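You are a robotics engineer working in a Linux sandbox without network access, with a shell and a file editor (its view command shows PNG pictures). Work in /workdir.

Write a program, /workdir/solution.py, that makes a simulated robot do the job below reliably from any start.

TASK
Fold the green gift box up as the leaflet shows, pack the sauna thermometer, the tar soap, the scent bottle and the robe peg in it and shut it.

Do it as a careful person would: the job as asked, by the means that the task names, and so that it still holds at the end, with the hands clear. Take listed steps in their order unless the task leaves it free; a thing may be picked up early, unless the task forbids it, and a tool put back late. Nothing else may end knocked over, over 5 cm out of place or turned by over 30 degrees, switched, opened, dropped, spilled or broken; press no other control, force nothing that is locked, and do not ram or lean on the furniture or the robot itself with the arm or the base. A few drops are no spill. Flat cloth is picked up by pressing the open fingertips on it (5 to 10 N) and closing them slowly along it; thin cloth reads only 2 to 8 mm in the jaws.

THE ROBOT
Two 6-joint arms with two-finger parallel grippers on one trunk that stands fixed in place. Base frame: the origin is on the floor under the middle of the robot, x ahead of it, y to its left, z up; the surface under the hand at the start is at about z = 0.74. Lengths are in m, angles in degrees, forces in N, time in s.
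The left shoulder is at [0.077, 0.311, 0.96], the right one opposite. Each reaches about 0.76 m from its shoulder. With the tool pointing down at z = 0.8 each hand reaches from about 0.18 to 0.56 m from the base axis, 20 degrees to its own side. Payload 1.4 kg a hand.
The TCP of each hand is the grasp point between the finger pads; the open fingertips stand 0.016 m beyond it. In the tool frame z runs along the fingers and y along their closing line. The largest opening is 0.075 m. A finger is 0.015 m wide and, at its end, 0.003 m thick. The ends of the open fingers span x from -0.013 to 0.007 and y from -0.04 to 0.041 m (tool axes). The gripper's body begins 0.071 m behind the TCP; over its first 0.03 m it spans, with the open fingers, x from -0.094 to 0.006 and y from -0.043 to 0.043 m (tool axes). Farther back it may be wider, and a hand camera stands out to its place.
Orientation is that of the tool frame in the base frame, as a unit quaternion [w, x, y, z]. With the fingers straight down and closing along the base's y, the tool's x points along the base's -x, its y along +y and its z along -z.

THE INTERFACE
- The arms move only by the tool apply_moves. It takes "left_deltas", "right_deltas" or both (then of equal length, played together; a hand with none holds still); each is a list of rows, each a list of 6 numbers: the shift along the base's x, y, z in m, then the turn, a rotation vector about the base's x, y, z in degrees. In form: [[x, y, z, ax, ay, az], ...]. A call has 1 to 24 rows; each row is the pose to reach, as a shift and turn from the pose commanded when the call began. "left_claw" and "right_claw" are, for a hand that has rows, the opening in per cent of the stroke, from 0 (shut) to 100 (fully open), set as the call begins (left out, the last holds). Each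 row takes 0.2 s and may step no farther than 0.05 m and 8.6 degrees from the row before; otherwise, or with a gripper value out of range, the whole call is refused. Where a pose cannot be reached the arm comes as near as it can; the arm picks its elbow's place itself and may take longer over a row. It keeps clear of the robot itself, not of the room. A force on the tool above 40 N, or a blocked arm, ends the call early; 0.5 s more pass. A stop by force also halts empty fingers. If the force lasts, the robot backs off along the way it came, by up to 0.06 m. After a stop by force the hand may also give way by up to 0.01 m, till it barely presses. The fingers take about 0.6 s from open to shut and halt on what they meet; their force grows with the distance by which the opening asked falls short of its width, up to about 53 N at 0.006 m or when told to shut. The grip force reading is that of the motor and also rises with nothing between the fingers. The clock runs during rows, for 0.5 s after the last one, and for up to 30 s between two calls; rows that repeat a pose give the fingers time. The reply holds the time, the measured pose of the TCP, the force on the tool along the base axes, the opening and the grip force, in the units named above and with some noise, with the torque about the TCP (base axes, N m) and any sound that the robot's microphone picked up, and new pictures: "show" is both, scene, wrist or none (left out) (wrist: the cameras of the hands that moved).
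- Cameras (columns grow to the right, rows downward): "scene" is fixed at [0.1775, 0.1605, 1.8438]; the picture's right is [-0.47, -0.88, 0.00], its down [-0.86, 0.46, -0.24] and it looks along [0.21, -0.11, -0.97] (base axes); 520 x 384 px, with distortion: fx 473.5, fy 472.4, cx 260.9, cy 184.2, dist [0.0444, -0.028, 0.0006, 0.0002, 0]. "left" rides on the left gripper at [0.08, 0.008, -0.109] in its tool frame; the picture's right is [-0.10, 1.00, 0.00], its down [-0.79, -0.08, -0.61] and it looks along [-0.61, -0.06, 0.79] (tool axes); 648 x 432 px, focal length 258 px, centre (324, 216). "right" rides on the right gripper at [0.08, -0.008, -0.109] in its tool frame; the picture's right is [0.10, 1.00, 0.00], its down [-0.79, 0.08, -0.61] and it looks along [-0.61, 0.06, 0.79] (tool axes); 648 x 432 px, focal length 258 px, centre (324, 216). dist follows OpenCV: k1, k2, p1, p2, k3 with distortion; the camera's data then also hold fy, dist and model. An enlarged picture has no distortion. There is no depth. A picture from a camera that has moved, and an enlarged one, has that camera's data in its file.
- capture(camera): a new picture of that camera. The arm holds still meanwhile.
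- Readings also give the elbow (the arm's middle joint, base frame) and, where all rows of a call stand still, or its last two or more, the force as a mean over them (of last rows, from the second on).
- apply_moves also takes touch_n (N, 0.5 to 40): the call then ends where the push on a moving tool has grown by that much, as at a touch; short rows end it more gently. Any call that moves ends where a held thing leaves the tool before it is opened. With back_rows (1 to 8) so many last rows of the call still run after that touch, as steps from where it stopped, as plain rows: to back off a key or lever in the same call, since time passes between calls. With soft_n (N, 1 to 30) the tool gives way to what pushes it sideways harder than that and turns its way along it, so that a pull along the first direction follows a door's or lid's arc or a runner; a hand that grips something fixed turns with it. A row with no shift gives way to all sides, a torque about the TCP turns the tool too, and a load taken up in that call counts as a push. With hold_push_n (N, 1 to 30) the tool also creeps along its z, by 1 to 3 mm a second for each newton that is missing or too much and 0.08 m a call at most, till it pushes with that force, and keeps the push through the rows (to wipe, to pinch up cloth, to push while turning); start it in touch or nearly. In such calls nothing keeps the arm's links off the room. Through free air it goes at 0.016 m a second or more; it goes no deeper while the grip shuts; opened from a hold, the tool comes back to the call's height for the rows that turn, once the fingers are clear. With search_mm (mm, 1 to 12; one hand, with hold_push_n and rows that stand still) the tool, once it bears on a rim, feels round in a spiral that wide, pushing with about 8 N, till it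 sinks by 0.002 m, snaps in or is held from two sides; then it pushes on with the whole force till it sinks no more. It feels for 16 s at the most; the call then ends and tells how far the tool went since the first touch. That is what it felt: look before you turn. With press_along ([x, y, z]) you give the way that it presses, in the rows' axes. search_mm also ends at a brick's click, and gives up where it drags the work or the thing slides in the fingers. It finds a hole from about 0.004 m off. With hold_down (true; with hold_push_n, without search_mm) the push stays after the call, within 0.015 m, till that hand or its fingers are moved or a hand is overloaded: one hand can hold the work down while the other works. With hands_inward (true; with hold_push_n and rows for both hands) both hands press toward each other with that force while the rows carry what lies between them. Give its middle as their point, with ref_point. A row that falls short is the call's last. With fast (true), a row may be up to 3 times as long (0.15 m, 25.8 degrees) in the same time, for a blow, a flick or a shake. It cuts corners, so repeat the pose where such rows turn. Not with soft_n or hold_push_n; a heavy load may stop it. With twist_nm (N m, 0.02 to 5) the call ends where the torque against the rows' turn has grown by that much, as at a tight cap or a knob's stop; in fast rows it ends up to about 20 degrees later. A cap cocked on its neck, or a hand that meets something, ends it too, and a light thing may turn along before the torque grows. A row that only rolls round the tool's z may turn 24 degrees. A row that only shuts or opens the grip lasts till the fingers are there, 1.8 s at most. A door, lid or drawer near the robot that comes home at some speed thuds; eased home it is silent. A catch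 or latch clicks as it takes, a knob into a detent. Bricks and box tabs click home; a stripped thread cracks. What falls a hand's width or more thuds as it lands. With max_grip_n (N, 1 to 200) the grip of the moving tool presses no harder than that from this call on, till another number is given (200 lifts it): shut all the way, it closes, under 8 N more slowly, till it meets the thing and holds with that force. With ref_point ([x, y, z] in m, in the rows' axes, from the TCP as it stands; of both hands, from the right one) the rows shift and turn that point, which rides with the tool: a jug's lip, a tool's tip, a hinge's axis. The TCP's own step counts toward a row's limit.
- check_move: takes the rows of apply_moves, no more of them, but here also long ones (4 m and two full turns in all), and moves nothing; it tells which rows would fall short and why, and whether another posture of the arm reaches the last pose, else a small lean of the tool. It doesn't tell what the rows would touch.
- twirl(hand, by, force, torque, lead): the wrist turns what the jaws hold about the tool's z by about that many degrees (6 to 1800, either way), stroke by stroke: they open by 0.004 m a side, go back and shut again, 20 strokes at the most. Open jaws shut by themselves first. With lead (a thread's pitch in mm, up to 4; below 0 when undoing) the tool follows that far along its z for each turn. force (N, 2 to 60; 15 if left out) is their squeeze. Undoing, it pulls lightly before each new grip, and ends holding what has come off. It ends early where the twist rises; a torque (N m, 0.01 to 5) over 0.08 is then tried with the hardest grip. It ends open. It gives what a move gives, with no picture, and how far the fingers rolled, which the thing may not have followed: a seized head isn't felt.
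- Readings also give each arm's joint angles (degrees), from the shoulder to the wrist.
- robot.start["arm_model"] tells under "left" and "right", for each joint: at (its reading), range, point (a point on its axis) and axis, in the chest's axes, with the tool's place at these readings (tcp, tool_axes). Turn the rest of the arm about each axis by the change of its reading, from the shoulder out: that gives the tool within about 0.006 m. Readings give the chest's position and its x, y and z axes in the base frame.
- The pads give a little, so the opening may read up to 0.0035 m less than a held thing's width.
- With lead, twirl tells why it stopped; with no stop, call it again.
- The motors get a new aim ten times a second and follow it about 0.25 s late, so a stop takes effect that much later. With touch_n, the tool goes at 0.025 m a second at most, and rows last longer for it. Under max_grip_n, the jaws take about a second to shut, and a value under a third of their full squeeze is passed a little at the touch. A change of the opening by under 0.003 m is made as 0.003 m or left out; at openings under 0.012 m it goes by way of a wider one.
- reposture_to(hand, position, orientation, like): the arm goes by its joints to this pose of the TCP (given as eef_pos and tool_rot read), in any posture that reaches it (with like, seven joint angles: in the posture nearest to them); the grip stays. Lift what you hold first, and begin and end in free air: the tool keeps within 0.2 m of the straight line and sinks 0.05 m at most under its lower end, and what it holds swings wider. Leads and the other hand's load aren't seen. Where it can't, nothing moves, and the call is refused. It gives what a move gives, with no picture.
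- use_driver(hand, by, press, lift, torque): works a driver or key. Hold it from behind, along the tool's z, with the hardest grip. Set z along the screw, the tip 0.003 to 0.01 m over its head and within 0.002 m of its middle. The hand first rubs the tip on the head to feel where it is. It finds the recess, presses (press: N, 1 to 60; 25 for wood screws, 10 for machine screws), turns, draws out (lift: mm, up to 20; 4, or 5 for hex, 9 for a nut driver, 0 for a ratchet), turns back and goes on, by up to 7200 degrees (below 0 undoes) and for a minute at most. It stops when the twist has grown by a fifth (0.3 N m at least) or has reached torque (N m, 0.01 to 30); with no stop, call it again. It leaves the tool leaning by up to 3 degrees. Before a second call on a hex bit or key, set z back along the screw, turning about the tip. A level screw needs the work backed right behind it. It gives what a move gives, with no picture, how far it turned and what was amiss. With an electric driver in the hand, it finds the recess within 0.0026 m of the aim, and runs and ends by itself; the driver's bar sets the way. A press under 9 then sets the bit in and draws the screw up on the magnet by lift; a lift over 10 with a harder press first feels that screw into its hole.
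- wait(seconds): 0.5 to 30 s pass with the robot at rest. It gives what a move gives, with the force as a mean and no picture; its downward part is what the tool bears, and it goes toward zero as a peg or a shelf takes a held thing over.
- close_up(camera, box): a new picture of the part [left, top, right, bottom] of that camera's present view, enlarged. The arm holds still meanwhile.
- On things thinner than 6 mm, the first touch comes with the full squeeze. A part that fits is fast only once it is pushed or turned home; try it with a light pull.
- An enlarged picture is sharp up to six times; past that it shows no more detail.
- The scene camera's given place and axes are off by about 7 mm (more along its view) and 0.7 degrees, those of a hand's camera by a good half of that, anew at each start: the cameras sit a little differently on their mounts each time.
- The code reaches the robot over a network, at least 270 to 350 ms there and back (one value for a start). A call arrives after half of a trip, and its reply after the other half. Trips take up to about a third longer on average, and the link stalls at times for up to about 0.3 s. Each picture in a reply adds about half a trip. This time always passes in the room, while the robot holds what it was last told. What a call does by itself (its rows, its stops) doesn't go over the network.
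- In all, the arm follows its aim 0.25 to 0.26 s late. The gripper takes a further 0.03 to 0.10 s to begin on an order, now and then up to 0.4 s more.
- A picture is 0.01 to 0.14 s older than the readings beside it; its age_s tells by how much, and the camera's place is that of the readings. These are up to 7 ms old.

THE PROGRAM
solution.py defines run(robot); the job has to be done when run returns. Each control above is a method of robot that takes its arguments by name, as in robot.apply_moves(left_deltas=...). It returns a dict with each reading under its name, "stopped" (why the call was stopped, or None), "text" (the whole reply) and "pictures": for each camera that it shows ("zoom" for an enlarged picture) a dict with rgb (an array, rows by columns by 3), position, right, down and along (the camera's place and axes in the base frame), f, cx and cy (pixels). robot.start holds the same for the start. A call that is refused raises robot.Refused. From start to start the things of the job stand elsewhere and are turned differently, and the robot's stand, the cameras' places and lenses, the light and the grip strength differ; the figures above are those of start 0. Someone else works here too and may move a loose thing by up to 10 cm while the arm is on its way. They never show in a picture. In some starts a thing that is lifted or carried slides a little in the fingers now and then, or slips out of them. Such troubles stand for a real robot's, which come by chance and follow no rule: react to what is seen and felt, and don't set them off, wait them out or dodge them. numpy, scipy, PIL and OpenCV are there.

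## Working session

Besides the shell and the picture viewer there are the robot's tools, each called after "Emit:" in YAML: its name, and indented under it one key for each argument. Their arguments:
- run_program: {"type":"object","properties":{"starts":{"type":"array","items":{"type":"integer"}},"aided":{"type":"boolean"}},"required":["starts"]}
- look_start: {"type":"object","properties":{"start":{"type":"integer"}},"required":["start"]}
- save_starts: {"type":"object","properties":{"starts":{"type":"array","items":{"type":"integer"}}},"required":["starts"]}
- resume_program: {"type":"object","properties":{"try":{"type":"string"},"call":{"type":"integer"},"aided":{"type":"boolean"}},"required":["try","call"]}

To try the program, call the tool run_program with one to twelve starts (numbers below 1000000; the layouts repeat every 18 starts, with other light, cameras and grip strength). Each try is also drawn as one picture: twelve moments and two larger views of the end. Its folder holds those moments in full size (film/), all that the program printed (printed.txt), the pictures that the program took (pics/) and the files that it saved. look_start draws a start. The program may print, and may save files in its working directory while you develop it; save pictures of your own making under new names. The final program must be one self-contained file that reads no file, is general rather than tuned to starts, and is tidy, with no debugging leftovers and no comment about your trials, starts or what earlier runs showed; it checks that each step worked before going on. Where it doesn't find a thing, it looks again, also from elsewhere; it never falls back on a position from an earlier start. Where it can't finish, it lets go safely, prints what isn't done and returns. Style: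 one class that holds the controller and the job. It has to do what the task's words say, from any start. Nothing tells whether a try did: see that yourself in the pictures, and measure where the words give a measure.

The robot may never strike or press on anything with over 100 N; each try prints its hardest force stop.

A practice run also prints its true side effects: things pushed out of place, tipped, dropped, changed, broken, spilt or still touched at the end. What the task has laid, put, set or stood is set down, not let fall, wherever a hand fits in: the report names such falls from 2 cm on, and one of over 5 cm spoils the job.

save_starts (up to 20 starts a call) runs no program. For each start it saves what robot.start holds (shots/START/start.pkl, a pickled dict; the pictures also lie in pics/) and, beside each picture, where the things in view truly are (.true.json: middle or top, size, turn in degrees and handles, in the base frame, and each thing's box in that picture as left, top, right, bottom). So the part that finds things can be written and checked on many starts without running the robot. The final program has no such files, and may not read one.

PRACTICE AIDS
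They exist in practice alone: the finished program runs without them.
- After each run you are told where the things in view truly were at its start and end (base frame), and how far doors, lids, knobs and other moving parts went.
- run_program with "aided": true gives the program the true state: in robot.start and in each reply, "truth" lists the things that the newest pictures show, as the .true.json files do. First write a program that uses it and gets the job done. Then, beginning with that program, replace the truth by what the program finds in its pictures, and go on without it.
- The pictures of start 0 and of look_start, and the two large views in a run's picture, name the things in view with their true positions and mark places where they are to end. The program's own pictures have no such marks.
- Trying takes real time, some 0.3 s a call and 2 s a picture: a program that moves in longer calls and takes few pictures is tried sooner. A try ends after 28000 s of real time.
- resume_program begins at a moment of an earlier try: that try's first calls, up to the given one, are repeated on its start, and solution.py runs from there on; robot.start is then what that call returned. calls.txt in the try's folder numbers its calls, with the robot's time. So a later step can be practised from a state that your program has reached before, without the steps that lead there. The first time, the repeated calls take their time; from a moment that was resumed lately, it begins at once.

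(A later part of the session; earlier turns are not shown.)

```bash
cd /workdir && wc -l src/*.py
```

```text
  311 src/10_head.py
  288 src/20_arms.py
  273 src/30_see.py
   69 src/35_things.py
  230 src/40_handle.py
  260 src/50_fold.py
   93 src/60_lid.py
   69 src/70_job.py
    4 src/90_run.py
 1597 total
```

```bash
cd /workdir && cat src/10_head.py src/20_arms.py
```

```text
"""Folds the green gift box as its leaflet shows, packs four things in it and shuts it.

Lengths are in m, angles in degrees, forces in N. The job is planned for a blank whose lid lies to the
robot's right; for one that lies the other way round, the robot's readings and moves are mirrored.
The box frame has its origin on the table under the middle of the floor, y toward the lid and x toward
the robot. A hand's pose is that of the point between its fingertips.
"""
from collections import namedtuple
from contextlib import suppress
from functools import cache, partial
from itertools import product
from types import SimpleNamespace

import cv2
import numpy as np
from scipy import ndimage
from scipy.optimize import least_squares

X, Y, Z = np.eye(3)
L, R = 'left', 'right'


def unit(v):
    return np.asarray(v, float) / np.linalg.norm(v)


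def sincos(angle):
    return np.sin(np.radians(angle)), np.cos(np.radians(angle))


def rotation(rotvec):
    return cv2.Rodrigues(np.radians(np.asarray(rotvec, float)))[0]


def rotvec(matrix):
    return np.degrees(cv2.Rodrigues(np.ascontiguousarray(matrix[:3, :3]))[0].ravel())


def pose(turn=np.eye(3), place=(0, 0, 0)):
    frame = np.eye(4)
    frame[:3, :3], frame[:3, 3] = turn, place
    return frame


def shift(x, y, z):
    return pose(place=(x, y, z))


def about(point, axis, angle):
    turn = rotation(axis * angle)
    return pose(turn, point - turn @ point)


def inverse(frame):
    return pose(frame[:3, :3].T, -frame[:3, :3].T @ frame[:3, 3])


def apply(frame, points):
    return np.asarray(points, float) @ frame[:3, :3].T + frame[:3, 3]


def blend(start, end, part):
    turn = rotation(rotvec(end @ inverse(start)) * part) @ start[:3, :3]
    return pose(turn, start[:3, 3] * (1 - part) + end[:3, 3] * part)


def apart(a, b):
    """The distance and the angle between two poses."""
    return np.linalg.norm(a[:3, 3] - b[:3, 3]), np.linalg.norm(rotvec(a @ inverse(b)))


def heading(vector):
    return np.degrees(np.arctan2(vector[1], vector[0]))


def on_table(x, y, yaw):
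    return pose(rotation(Z * yaw), (x, y, TABLE))


def tool(place, yaw=0, tilt=0, toward=0):
    """Fingers down, turned by yaw, then tilted so that they point toward the given heading."""
    sin, cos = sincos(toward)
    return pose(rotation([sin * tilt, -cos * tilt, 0]) @ rotation(Z * yaw) @ np.diag([-1., 1, -1]), place)


def pushing(frame, force, point=None, torque=0):
    """An aim for a hand: a pose with the wrench that the hand is to exert there."""
    lever = np.zeros(3) if point is None else point - frame[:3, 3]
    return frame, np.r_[force, np.cross(lever, force) + torque]


def lifted(frame, height):
    return shift(0, 0, height) @ frame


def to_block(points, low, high):
    """How far points lie outside a block."""
    outside = np.maximum(low - points, points - high)
    return np.linalg.norm(np.maximum(outside, 0), axis=-1) + np.minimum(outside.max(-1), 0)


def project(points):
    """Pixels of points that are given in a hand camera's frame."""
    return CENTRE + FOCAL * points[..., :2] / np.maximum(points[..., 2:], 1e-3)


def in_picture(pixels, border=2):
    return ((pixels > border) & (pixels < 2 * CENTRE - border)).all(-1)


def sample(image, pixels):
    spots = (pixels - .5).astype(np.float32).reshape(len(pixels), -1, 2)
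    values = cv2.remap(image, spots, None, cv2.INTER_LINEAR, borderMode=cv2.BORDER_REPLICATE)
    return values.reshape(pixels.shape[:-1] + image.shape[2:])


def greenness(rgb):
    return (rgb[..., 1] - rgb[..., 0]) / (rgb[..., 1] + rgb[..., 0] + 12)


def warmth(rgb):
    return (rgb[..., 0] - rgb[..., 2]) / (rgb[..., 0] + rgb[..., 2] + 12)


def cells(points):
    """Row and column of the table's cells at these places."""
    return tuple(np.round((np.asarray(points)[..., :2] - GRID[0, 0, :2]) / CELL).astype(int).clip(0, [249, 399]).T)


def blank_panels():
    """The blank's panels: parent, a point on the crease, the crease's axis and the outline."""
    def mirrored(outline):
        return [(-x, y) for x, y in outline][::-1]

    def whole(half):
        return half + mirrored(half)

    panels = {
        'floor': (None, (0, 0), X, whole([(101.5, -81.5), (101.5, 81.5)])),
        'front wall': ('floor', (0, -81.5), -X, whole([(103.6, -129.6), (103.6, -86), (101.5, -81.5)])),
        'wall top': ('front wall', (0, -129.6), -X, whole([(99.3, -136.3), (99.7, -129.6)])),
        'inner wall': ('wall top', (0, -136.3), -X,
                       whole([(39, -183), (41, -186), (72, -186), (74, -183), (96.5, -183), (99.3, -136.3)])),
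        'back wall': ('floor', (0, 81.5), X, whole([(101.5, 81.5), (101.5, 129.7)])),
        'lid': ('back wall', (0, 129.7), X, whole([(97.7, 129.7), (97.7, 282.7)])),
        'flap': ('lid', (0, 282.7), X, whole([(92, 282.7), (80.5, 322.4)]))}
    for sign, end, order in ((1, 'near ', list), (-1, 'far ', mirrored)):
        panels[end + 'side'] = ('floor', (101.5 * sign, 0), -Y * sign,
                                order([(101.5, -79), (150, -79), (150, 79), (101.5, 79)]))
        panels[end + 'front ear'] = (end + 'side', (0, -78.2), -X, order(
            [(105.2, -138.6), (138.4, -138.6), (148.2, -119.5), (148.2, -79), (105.2, -79)]))
        panels[end + 'back ear'] = (end + 'side', (0, 78.2), X, order(
            [(105, 79), (148.2, 79), (148.2, 114.5), (138, 133.7), (105, 133.7)]))
        panels[end + 'wing'] = ('lid', (97.2 * sign, 0), -Y * sign, order(
            [(97.7, 136.3), (105, 137.5), (113, 142.5), (121, 151), (129, 163.5), (137.2, 179.5),
             (137.2, 261), (97.7, 276)]))
    return {name: SimpleNamespace(parent=parent, pivot=np.r_[np.divide(pivot, 1000), CARD / 2], axis=axis,
                                  outline=np.divide(outline, 1000))
            for name, (parent, pivot, axis, outline) in panels.items()}


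def panel_frames(angles):
    """Where each panel lies in the box frame with its creases folded by the given angles."""
    frames = {None: np.eye(4)}
    for name, panel in PANELS.items():
        frames[name] = frames[panel.parent] @ about(panel.pivot, panel.axis, angles.get(name, 0))
    return frames


def panel_rims():
    """Points along every panel's outline: the panel's number, the place and the direction."""
    rims = []
    for number, panel in enumerate(PANELS.values()):
        for start, end in zip(panel.outline, np.roll(panel.outline, -1, 0)):
            count = max(1, int(np.linalg.norm(end - start) / .003))
            rims += [(number, np.r_[start + (end - start) * (index + .5) / count, 0], np.r_[unit(end - start), 0])
                     for index in range(count)]
    return map(np.array, zip(*rims))


def tones(rgb):
    """Lightness and two hues, weighted for matching."""
    return np.stack([np.log(rgb.mean(-1) + 20), 4 * greenness(rgb), 2 * warmth(rgb)], -1).astype(np.float32)


def thing(width, grip, parts):
    """A thing: the width and the spot (x, z) where it is gripped, and its looks from above.

    Each part is a shape (2: round, 12: square), its middle, its size and its height in mm, and a colour.
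    """
    half = np.max([np.abs(middle) + np.divide(size, 2) for _, middle, size, _, _ in parts], 0)
    spots = np.stack(np.meshgrid(np.arange(140), np.arange(140)), -1) - 69.5
    heights, image = np.zeros((140, 140)), np.full((140, 140, 3), (160, 143, 118), np.float32)
    for power, middle, size, height, colour in parts:
        inside = (((spots - middle) * 2 / size) ** power).sum(-1) < 1
        heights[inside], image[inside] = height, colour
    gaps, nearest = ndimage.distance_transform_edt(heights == 0, return_indices=True)
    image *= 1 - .25 * (np.exp(-gaps / 6) * (gaps > 0))[..., None]
    points = (np.arange(450)[:, None] * [.754878, .56984] % 1 * 2 - 1) * (half + 8)
    own = tuple((points[:, ::-1] + 70).astype(int).T)
    nearest = tuple(index[own] for index in nearest)
    return SimpleNamespace(width=width, grip=np.array([grip[0], 0, grip[1]]), radius=np.linalg.norm(half) / 1000,
                           top=heights.max() / 1000, round=half[0] == half[1], image=image,
                           points=np.c_[points, heights[nearest]] / 1000, outward=spots[own] - spots[nearest])


def hand_spheres():
    """Spheres (x, y, z, radius) that cover an open gripper and its camera."""
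    fingers = [(x, side * (.0375 + radius), -depth, radius) for side in (1, -1)
               for depth, radius in ((.004, .002), (.02, .004), (.04, .008), (.06, .012))
               for x in np.linspace(.006 - radius, radius - .007 - 1.2 * depth, 2 + int(depth / .02))]
    body = [(x, y, -.095, .018) for x in np.linspace(-.085, -.012, 4) for y in np.linspace(-.042, .042, 4)]
    wrist = [(-.044, 0, z, .034) for z in (-.13, -.155, -.18)]
    camera = [(.085, y, -.13, .022) for y in (-.012, .012)] + [(x, 0, -.15, .012) for x in (0, .025, .05)]
    return np.array(fingers + body + wrist + camera)


TABLE = 0.74
CARD = 0.003
PANELS = blank_panels()
RIM_PANEL, RIM, RIM_WAY = panel_rims()

THINGS = {
    'sauna thermometer': thing(.052, (.006, .003), [(12, (0, 0), (98, 52), 14, (165, 137, 115)),
                                                    (2, (-35, 0), (7, 7), 14, (70, 55, 45)),
                                                    (2, (15, 0), (47, 47), 23, (165, 140, 75)),
                                                    (2, (15, 0), (42, 42), 24, (222, 222, 220))]),
    'tar soap': thing(.045, (0, .007), [(12, (0, 0), (70, 45), 24, (215, 200, 160)),
                                        (12, (0, 8), (56, 15), 24, (135, 125, 100)),
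                                        (12, (0, -14.5), (68, 14), 24, (60, 47, 42)),
                                        (12, (0, -14), (20, 8), 24, (135, 125, 112))]),
    'scent bottle': thing(.032, (-.007, .006), [(12, (33, 0), (21, 20), 17, (55, 54, 54)),
                                                (12, (-11, 0), (65, 32), 24, (85, 50, 35)),
                                                (12, (-11.5, 0), (45, 25), 24, (205, 210, 205))]),
    'robe peg': thing(.028, (0, .016), [(2, (0, 0), (42, 42), 7, (78, 60, 50)),
                                        (2, (0, 0), (28, 28), 29, (90, 70, 58))])}

STROKE = 0.075
TIP = shift(0, 0, .016)
APEX = np.array([.0063, .0018, .0152])
SPHERES = hand_spheres()
MIRROR = np.diag([1., -1, 1, 1])
MOUNT = {L: pose(rotation([-28.43, -31.37, 91.74]), (.08, .008, -.1092))}
MOUNT[R] = MIRROR @ MOUNT[L] @ np.diag([-1., 1, 1, 1])
FOCAL, CENTRE = 257.6, np.array([324., 216.])
SIDE, OTHER = {L: 1, R: -1}, {L: R, R: L}
SHOULDER = {hand: np.array([.06, .3 * side, TABLE]) for hand, side in SIDE.items()}

# The joints: which readings they are, their give in degrees per N m (motor, and gears beyond the
# reading), their friction band and play, and their droop, in degrees.
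JOINTS = [0, 1, 3, 4, 5, 6]
MOTOR_GIVE = np.degrees(1 / np.array([80, 80, 80, 10, 10, 10]))
GEAR_GIVE = np.array([.02, .02, .02, .7, .7, .7])
BAND = np.array([.25, .85, .45, .42, .45, .42])
PLAY = np.array([.15, .06, .04, .04, .07, .05])
DROOP = np.array([0, .15, 0, 0, 0, 0])

# The leaflet as a block in its own frame (x through its thickness, y along its foot, z up its face), how
# far it leans back, and what it shows in rows across its face: the height, the colour and the places.
LEAFLET = np.array([[0, -.21, 0], [.1, .21, .3]])
LEAFLET_LEAN = pose(rotation(Y * 28))
LEAFLET_ROWS = [((-.006, 0), 'table', np.linspace(-.2, .2, 14)), ((0, .006), 'white', np.linspace(-.2, .2, 14)),
                ((0, .02), 'white', (-.204, -.19, .19, .204)), ((0, .02), 'table', (-.23, -.216, .216, .23)),
                ((0, .045), 'green', (-.11, -.1, .1, .11)), ((0, .13), 'green', (-.157, -.052, .052, .157)),
                ((0, .21), 'green', (-.157, -.052, .052, .157)), ((0, .1), 'white', (-.204, -.1, 0, .1, .204))]

# The table from above: the cell size and each cell's place.
CELL = 0.004
GRID = np.stack(np.broadcast_arrays(np.arange(-.1, .9, CELL)[:, None], np.arange(-.8, .8, CELL), TABLE), -1)


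# Where the box lies for each part of the job (x, y, yaw), how it is folded then, and a spot (x, y)
# beside it that a hand needs.
FRONT = ('front wall', 'wall top', 'inner wall')
SIDES_UP = {'near side': 92, 'far side': 92}
TRAY = {**SIDES_UP, 'front wall': 90, 'wall top': 90, 'inner wall': 90, 'near front ear': 90, 'far front ear': 90,
        'near back ear': 90, 'far back ear': 90}
STATIONS = {'far side': ((.371, .029, 185), {}, (-.162, -.045)),
            'near side': ((.379, .046, 173), {'far side': 94, 'far front ear': -20, 'far back ear': -20}, (0, 0)),
            'tray': ((.378, .005, 180), SIDES_UP, (-.125, 0)),
            'far wing': ((.35, .2, 180), TRAY, (-.15, .2)),
            'near wing': ((.38, .23, 175), {**TRAY, 'far wing': 96}, (0, 0)),
            'lid': ((.35, 0, 180), {**TRAY, 'far wing': 96, 'near wing': 96}, (0, 0))}

# How each outer panel is folded: the station; the least and the wished angle at rest; the hand that nips it
# and the one that sweeps it over, each with its spot along the crease, its outer finger and its lean; that
# hand's first and last roll and its last push; and the other hand's spot, pose (yaw, tilt, toward) and force.
Edge = namedtuple('Edge', 'station rest nip sweep rolls push spot hold force')
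EDGES = {
    'far side': Edge('far side', (84, 95), (L, -.045, 1, 0), (L, -.045, 1, -17), (8, 0), 17,
                     (.015, .015), (-62, 27, 80), 20),
    'near side': Edge('near side', (84, 95), (R, .03, 1, 6), (L, -.01, -1, 10), (8, 22), 17,
                      (-.04, .02), (40, 33, 95), 20),
    'far wing': Edge('far wing', (95, 100), (L, .2, 1, -8), (L, .198, 1, -17), (8, 0), 6,
                     (.019, .258), (-62, 27, 80), 20),
    'near wing': Edge('near wing', (95, 100), (R, .2, 1, 6), (L, .195, -1, 17), (8, 22), 6,
                      (-.04, .235), (35, 29, 122), 16),
    'flap': Edge('near wing', (44, 54), (R, 0, -1, 0), (R, 0, -1, 0), (12, 0), 4, (0, .185), (0, 35, -90), 18)}

# How far a panel is swept over, and where it then comes to rest.
SPRING_BACK = ((80, 102, 130, 153, 160, 172), (38, 53, 76, 89, 96, 104))

# For each ear, the hand that folds it and that hand's pose on the way (ear's angle, yaw, tilt, toward).
EARS = {'near front ear': (L, [(-40, 50, 0, 0), (0, 66, 12, 0), (60, 70, 12, -50), (120, 70, 5, -90)]),
        'far front ear': (L, [(0, 20, 8, -50), (45, 50, 8, -70), (90, 80, 10, -60), (150, 85, 15, 0)]),
        'near back ear': (R, [(-40, -50, 0, 0), (0, -62, 12, 0), (60, -66, 12, 50), (120, -66, 5, 90)]),
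        'far back ear': (R, [(0, -20, 8, 50), (45, -50, 8, 70), (90, -72, 10, 60), (150, -72, 15, 0)])}

# Where each thing lies in the box.
SLOTS = {'sauna thermometer': (-.049, .002), 'tar soap': (.012, .026), 'scent bottle': (.062, .002),
         'robe peg': (.012, -.037)}


class Unfinished(Exception):
    """A part of the job that can't be done."""


class BoxPacker:
    """The arms' controller, the seeing and the job."""

    def __init__(self, robot):
        self.robot = robot
        self.reply = robot.start
        self.box = None
        self.angles = dict.fromkeys(PANELS, 0.)
        self.creased = set()
        self.leaflet = None
        self.things = {}
        self.set_up_arms(mirrored=False)

    # ------------------------------------------------------------------ the arms' model

    def set_up_arms(self, mirrored):
        start = self.robot.start
        self.mirrored = mirrored
        self.flip = MIRROR if mirrored else np.eye(4)
        chest = self.flip @ pose(np.array(start['chest axes']).T, start['chest position'])
        self.arms = {}
        for hand, name in zip((L, R), (R, L) if mirrored else (L, R)):
            model = start['arm_model'][name]
            points = apply(chest, np.array(model['point'])[JOINTS])
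            axes = np.array([unit(chest[:3, :3] @ model['axis'][j]) for j in JOINTS]) * self.flip[1, 1]
            twists = np.zeros((6, 4, 4))
            twists[:, :3, :3] = np.cross(np.eye(3), axes[:, None])
            twists[:, :3, 3] = np.cross(points, axes)
            left, _, right = np.linalg.svd(np.array(model['tool_axes']).T)
            self.arms[hand] = arm = SimpleNamespace(
                name=name, points=points, axes=axes, twists=twists, zero=np.array(model['at'])[JOINTS],
                limits=np.array(model['range'])[JOINTS], offset=np.zeros(6), base=np.eye(4), mount=MOUNT[hand],
                tcp=chest @ pose(left @ right, model['tcp']) @ self.flip,
                white=start['pictures'][name]['rgb'][350:420, 240:400].mean((0, 1)))
            arm.home = arm.zero
            arm.home = self.solve(hand, tool([.33, .25 * SIDE[hand], .88]))
        self.take_reply(self.reply)
        self.restart()

    def chain(self, hand, joints):
        """The TCP's pose, and each joint's place and axis, at these joint angles."""
        arm = self.arms[hand]
        sin, cos = sincos((joints - arm.zero)[:, None, None])
        frames = [np.eye(4)]
        for step in np.eye(4) + sin * arm.twists + (1 - cos) * arm.twists @ arm.twists:
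            frames.append(frames[-1] @ step)
        frames = np.array(frames)
        points = (frames[1:, :3, :3] @ arm.points[..., None])[..., 0] + frames[1:, :3, 3]
        return frames[6] @ arm.tcp, points, (frames[1:, :3, :3] @ arm.axes[..., None])[..., 0]

    def forward(self, hand, joints):
        return self.arms[hand].base @ self.chain(hand, joints)[0] @ TIP

    def solve(self, hand, goal, joints=None, spare=2):
        """The joint angles that bring the hand to a pose, or None."""
        arm = self.arms[hand]
        goal = inverse(arm.base) @ goal @ inverse(TIP)
        joints = arm.home if joints is None else joints
        low, high = (arm.limits + arm.offset[:, None] + [spare, -spare]).T
        for _ in range(50):
            tcp, points, axes = self.chain(hand, joints)
            error = np.r_[goal[:3, 3] - tcp[:3, 3], .2 * np.radians(rotvec(goal @ inverse(tcp)))]
            if np.abs(error).max() < 3e-5:
                return joints
            slopes = np.c_[np.cross(axes, tcp[:3, 3] - points), .2 * axes]
            step = np.degrees(np.linalg.solve(slopes @ slopes.T + 1e-4 * np.eye(6), slopes @ error))
            joints = np.clip(joints + step * min(1, 20 / np.abs(step).max()), low, high)
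        return None

    def loads(self, hand, joints, wrench):
        """The joints' torques under a wrench at the fingertips, and how far the hand's weight bends them."""
        tcp, points, axes = self.chain(hand, joints)
        torques = np.cross(axes, (tcp @ TIP)[:3, 3] - points) @ wrench[:3] + axes @ wrench[3:]
        lever = points[4] + apply(tcp, [-.044, 0, -.1]) - 2 * points[3]
        return torques, np.eye(6)[3] * GEAR_GIVE[3] * (axes[3] @ np.cross(lever, -6.87 * Z))

    def command(self, hand, joints, wrench, lean=0):
        """The pose to ask for, so that the soft arm comes to these joint angles and exerts the wrench."""
        torques, sag = self.loads(hand, joints, wrench)
        ahead = torques * (MOTOR_GIVE + GEAR_GIVE) + (BAND + PLAY) * lean - sag - DROOP
        return self.chain(hand, joints - self.arms[hand].offset + ahead)[0]

    def posture(self, hand):
        """The joint angles as read, less their give, and the pose's small rest beyond the model."""
        arm = self.arms[hand]
        torques, sag = self.loads(hand, arm.read_joints, arm.wrench)
        joints = arm.read_joints + sag - PLAY * arm.lean - GEAR_GIVE * torques
        return joints, inverse(self.chain(hand, arm.read_joints)[0]) @ arm.read

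    def placed(self, hand, posture):
        """Where the TCP truly is in a posture."""
        arm = self.arms[hand]
        return arm.base @ self.chain(hand, posture[0] + arm.offset)[0] @ posture[1]

    def tip(self, hand):
        return self.placed(hand, self.posture(hand)) @ TIP

    def goal(self, hand):
        return self.forward(hand, self.arms[hand].joints)

    def body(self, hand, joints):
        """Spheres that cover the hand and the forearm."""
        tcp, points, _ = self.chain(hand, joints)
        links = np.r_[np.linspace(points[4], points[3], 3), np.linspace(points[3], points[2], 6)[1:]]
        return np.r_[np.c_[apply(tcp @ TIP, SPHERES[:, :3]), SPHERES[:, 3]], np.c_[links, np.full(8, .036)]]

    def clearance(self, hand, joints):
        """How far the hand is from the robot's platform and from the leaflet."""
        spheres = self.body(hand, joints)
        gaps = to_block(spheres[:, :3], np.array([-.2, -.44, .8]), np.array([.16, .44, .85]))
        if self.leaflet is not None:
            gaps = np.minimum(gaps, to_block(apply(inverse(self.leaflet), spheres[:, :3]), *LEAFLET))
        return (gaps - spheres[:, 3]).min()

    def reaches(self, hand, goal, room=.012):
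        joints = self.solve(hand, goal, spare=5)
        return joints is not None and joints[2] < 152 and self.clearance(hand, joints) > room

    # ------------------------------------------------------------------ moving

    def take_reply(self, reply):
        self.reply = reply
        for arm in self.arms.values():
            real, *vector = unit(reply[arm.name + '_tool_rot'])
            turn = rotation(unit(vector) * 2 * heading([real, np.linalg.norm(vector)]))
            arm.read = self.flip @ pose(turn, reply[arm.name + '_eef_pos']) @ self.flip
            arm.read_joints = np.array(reply[arm.name + '_joint angles'])[JOINTS]
            arm.width = reply[arm.name + '_grip_width']

    def restart(self):
        """Takes the measured poses for the commanded ones, as the robot does after a stop."""
        for hand, arm in self.arms.items():
            arm.asked, arm.wrench, arm.lean = arm.read, np.zeros(6), np.zeros(6)
            arm.joints = self.posture(hand)[0] + arm.offset

    def anchor(self, hand):
        """Makes the commanded pose known again by asking for it outright."""
        arm = self.arms[hand]
        asked = self.command(hand, arm.joints, np.zeros(6), arm.lean)
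        real = self.flip @ asked @ self.flip
        turn = rotvec(real)
        sin, cos = sincos(np.linalg.norm(turn) / 2)
        try:
            self.take_reply(self.robot.reposture_to(
                hand=arm.name, position=real[:3, 3].tolist(), orientation=[cos, *(sin * unit(turn)).tolist()],
                like=self.reply[arm.name + '_joint angles']))
            arm.asked = asked
        except self.robot.Refused:
            pass

    def deltas(self, hand, frames):
        arm = self.arms[hand]
        first = self.flip @ arm.asked @ self.flip
        rows = [self.flip @ frame @ self.flip for frame in frames]
        return [np.r_[row[:3, 3] - first[:3, 3], rotvec(row @ inverse(first))].tolist() for row in rows]

    def move(self, ways, jaws=None, grip=None, step=.015, turn=6, ramp=6, hold=0, by_joints=False):
        """Moves hands together through their lists of aims, each a pose or a pose with a wrench.

        jaws gives the openings and grip the squeeze. A row is at most step long, turns by turn and
        changes the force by ramp; hold rows stand still at the end.
        """
        paths = {hand: [(self.arms[hand].joints, self.arms[hand].wrench)] for hand in ways}
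        for index in range(max(map(len, ways.values()))):
            legs, count = {}, 1
            for hand, way in ways.items():
                aim = way[min(index, len(way) - 1)]
                end, wrench = aim if isinstance(aim, tuple) else (aim, np.zeros(6))
                joints, before = paths[hand][-1]
                start = self.forward(hand, joints)
                distance, angle = apart(start, end)
                count = max(count, distance / step, angle / turn, np.linalg.norm(wrench - before) / ramp)
                legs[hand] = joints, start, end, before, wrench
            count = int(np.ceil(count - .01))
            for hand, (first, start, end, before, wrench) in legs.items():
                last = self.solve(hand, end) if by_joints else first
                for part in np.arange(1, count + 1) / count:
                    if not by_joints:
                        last = self.solve(hand, blend(start, end, part), last)
                    if last is None:
                        raise RuntimeError(f'a pose is out of the {self.arms[hand].name} hand\'s reach')
                    joints = first + (last - first) * part if by_joints else last
                    paths[hand].append((joints, before + (wrench - before) * part))
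        options = {self.arms[hand].name + '_claw': float(np.clip(100 * width / STROKE, 0, 100))
                   for hand, width in (jaws or {}).items()}
        if grip:
            options['max_grip_n'] = grip
        self.send({hand: path[1:] + path[-1:] * hold for hand, path in paths.items()}, options)

    def send(self, paths, options):
        rows = {hand: [self.arms[hand].asked] for hand in paths}
        for points in zip(*paths.values()):
            ahead = {}
            for hand, (joints, wrench) in zip(paths, points):
                arm = self.arms[hand]
                arm.lean = np.clip(arm.lean + (joints - arm.joints) / .25, -1, 1)
                arm.joints, arm.wrench = joints, wrench
                ahead[hand] = self.command(hand, joints, wrench, arm.lean)
            count = 1 + int(np.max([np.divide(apart(rows[hand][-1], ahead[hand]), (.048, 8.3)) for hand in rows]))
            for hand, row in rows.items():
                row += [blend(row[-1], ahead[hand], part / count) for part in range(1, count + 1)]
        total = len(rows[hand]) - 1
        for part in np.array_split(np.arange(total) + 1, -(-total // 24)):
            for hand, row in rows.items():
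                arm = self.arms[hand]
                options[arm.name + '_deltas'] = self.deltas(hand, [row[index] for index in part])
                arm.asked = row[part[-1]]
            self.take_reply(self.robot.apply_moves(**options))
            if self.reply['stopped'] or 'out of reach' in self.reply['text']:
                self.restart()
                raise RuntimeError(self.reply['stopped'] or 'a hand fell short of its pose')

    def go(self, hand, *aims, jaw=None, **options):
        self.move({hand: aims}, None if jaw is None else {hand: jaw}, **options)

    def raised(self, hand, frame, height):
        """The pose lifted to this height over the table, or as far toward it as the arm reaches."""
        for part in (1, .7, .4):
            higher = lifted(frame, max(0, TABLE + height - frame[2, 3]) * part)
            if self.solve(hand, higher) is not None:
                return higher
        return frame

    def route(self, hand, goal, height):
        """Poses that lead a hand to its goal at a height, clear of the leaflet and the platform."""
        way = [self.raised(hand, end, height) for end in (self.goal(hand), goal)]
        first, last = (self.solve(hand, end) for end in way)
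        if first is None or last is None:
            raise RuntimeError(f'a pose is out of the {self.arms[hand].name} hand\'s reach')
        room = min(.03, self.clearance(hand, first), self.clearance(hand, last)) - .004
        for joints in np.linspace(first, last, 6)[1:-1]:
            stop = self.raised(hand, self.forward(hand, joints), height)
            inward = unit((SHOULDER[hand] - stop[:3, 3]) * [1, 1, 0])
            detours = (shift(*inward * far) @ stop for far in (0, .02, -.02, .04, -.04, .06, .08, .1, .13, .16))
            way.insert(-1, next((detour for detour in detours if self.reaches(hand, detour, room)), stop))
        return way + [goal]

    def travel(self, goals, jaws=None, height=.09, **options):
        """Takes hands to their poses over everything that lies on the table."""
        self.move({hand: self.route(hand, goal, height) for hand, goal in goals.items()}, jaws,
                  **{'grip': 200, 'step': .04, 'turn': 7.5, 'by_joints': True, **options})

    @staticmethod
    def rest(hand):
        return tool([.3, .42 * SIDE[hand], .93])

    def park(self, *hands):
        self.travel({hand: self.rest(hand) for hand in hands})

    def let_go(self):
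        """Opens both hands a little, draws them back and makes their poses known again."""
        for opening in (.02, 0, 0):
            free = []
            for hand, arm in self.arms.items():
                with suppress(RuntimeError):
                    self.go(hand, self.goal(hand), jaw=arm.width + opening, grip=200, hold=1)
                with suppress(RuntimeError):
                    back = self.goal(hand) @ shift(0, 0, -.03)
                    self.go(hand, back, self.raised(hand, back, .11), step=.02)
                    free.append(hand)
            if len(free) == 2:
                with suppress(RuntimeError):
                    for hand in free:
                        self.anchor(hand)
                    return self.park(L, R)

    def wait(self, seconds):
        self.take_reply(self.robot.wait(seconds=seconds))

    def photo(self, hand):
        """A picture from a hand's camera, white-balanced on the grey gripper."""
        arm = self.arms[hand]
        rgb = self.straightened(hand, self.robot.capture(camera=arm.name)['pictures'][arm.name])
        return SimpleNamespace(hand=hand, rgb=rgb, posture=self.posture(hand), width=arm.width)

    def straightened(self, hand, picture):
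        white = self.arms[hand].white
        rgb = picture['rgb'] * (white[1] / white)
        return np.ascontiguousarray(rgb[:, ::-1] if self.mirrored else rgb, np.float32)

    def camera(self, photo):
        return self.placed(photo.hand, photo.posture) @ self.arms[photo.hand].mount
```

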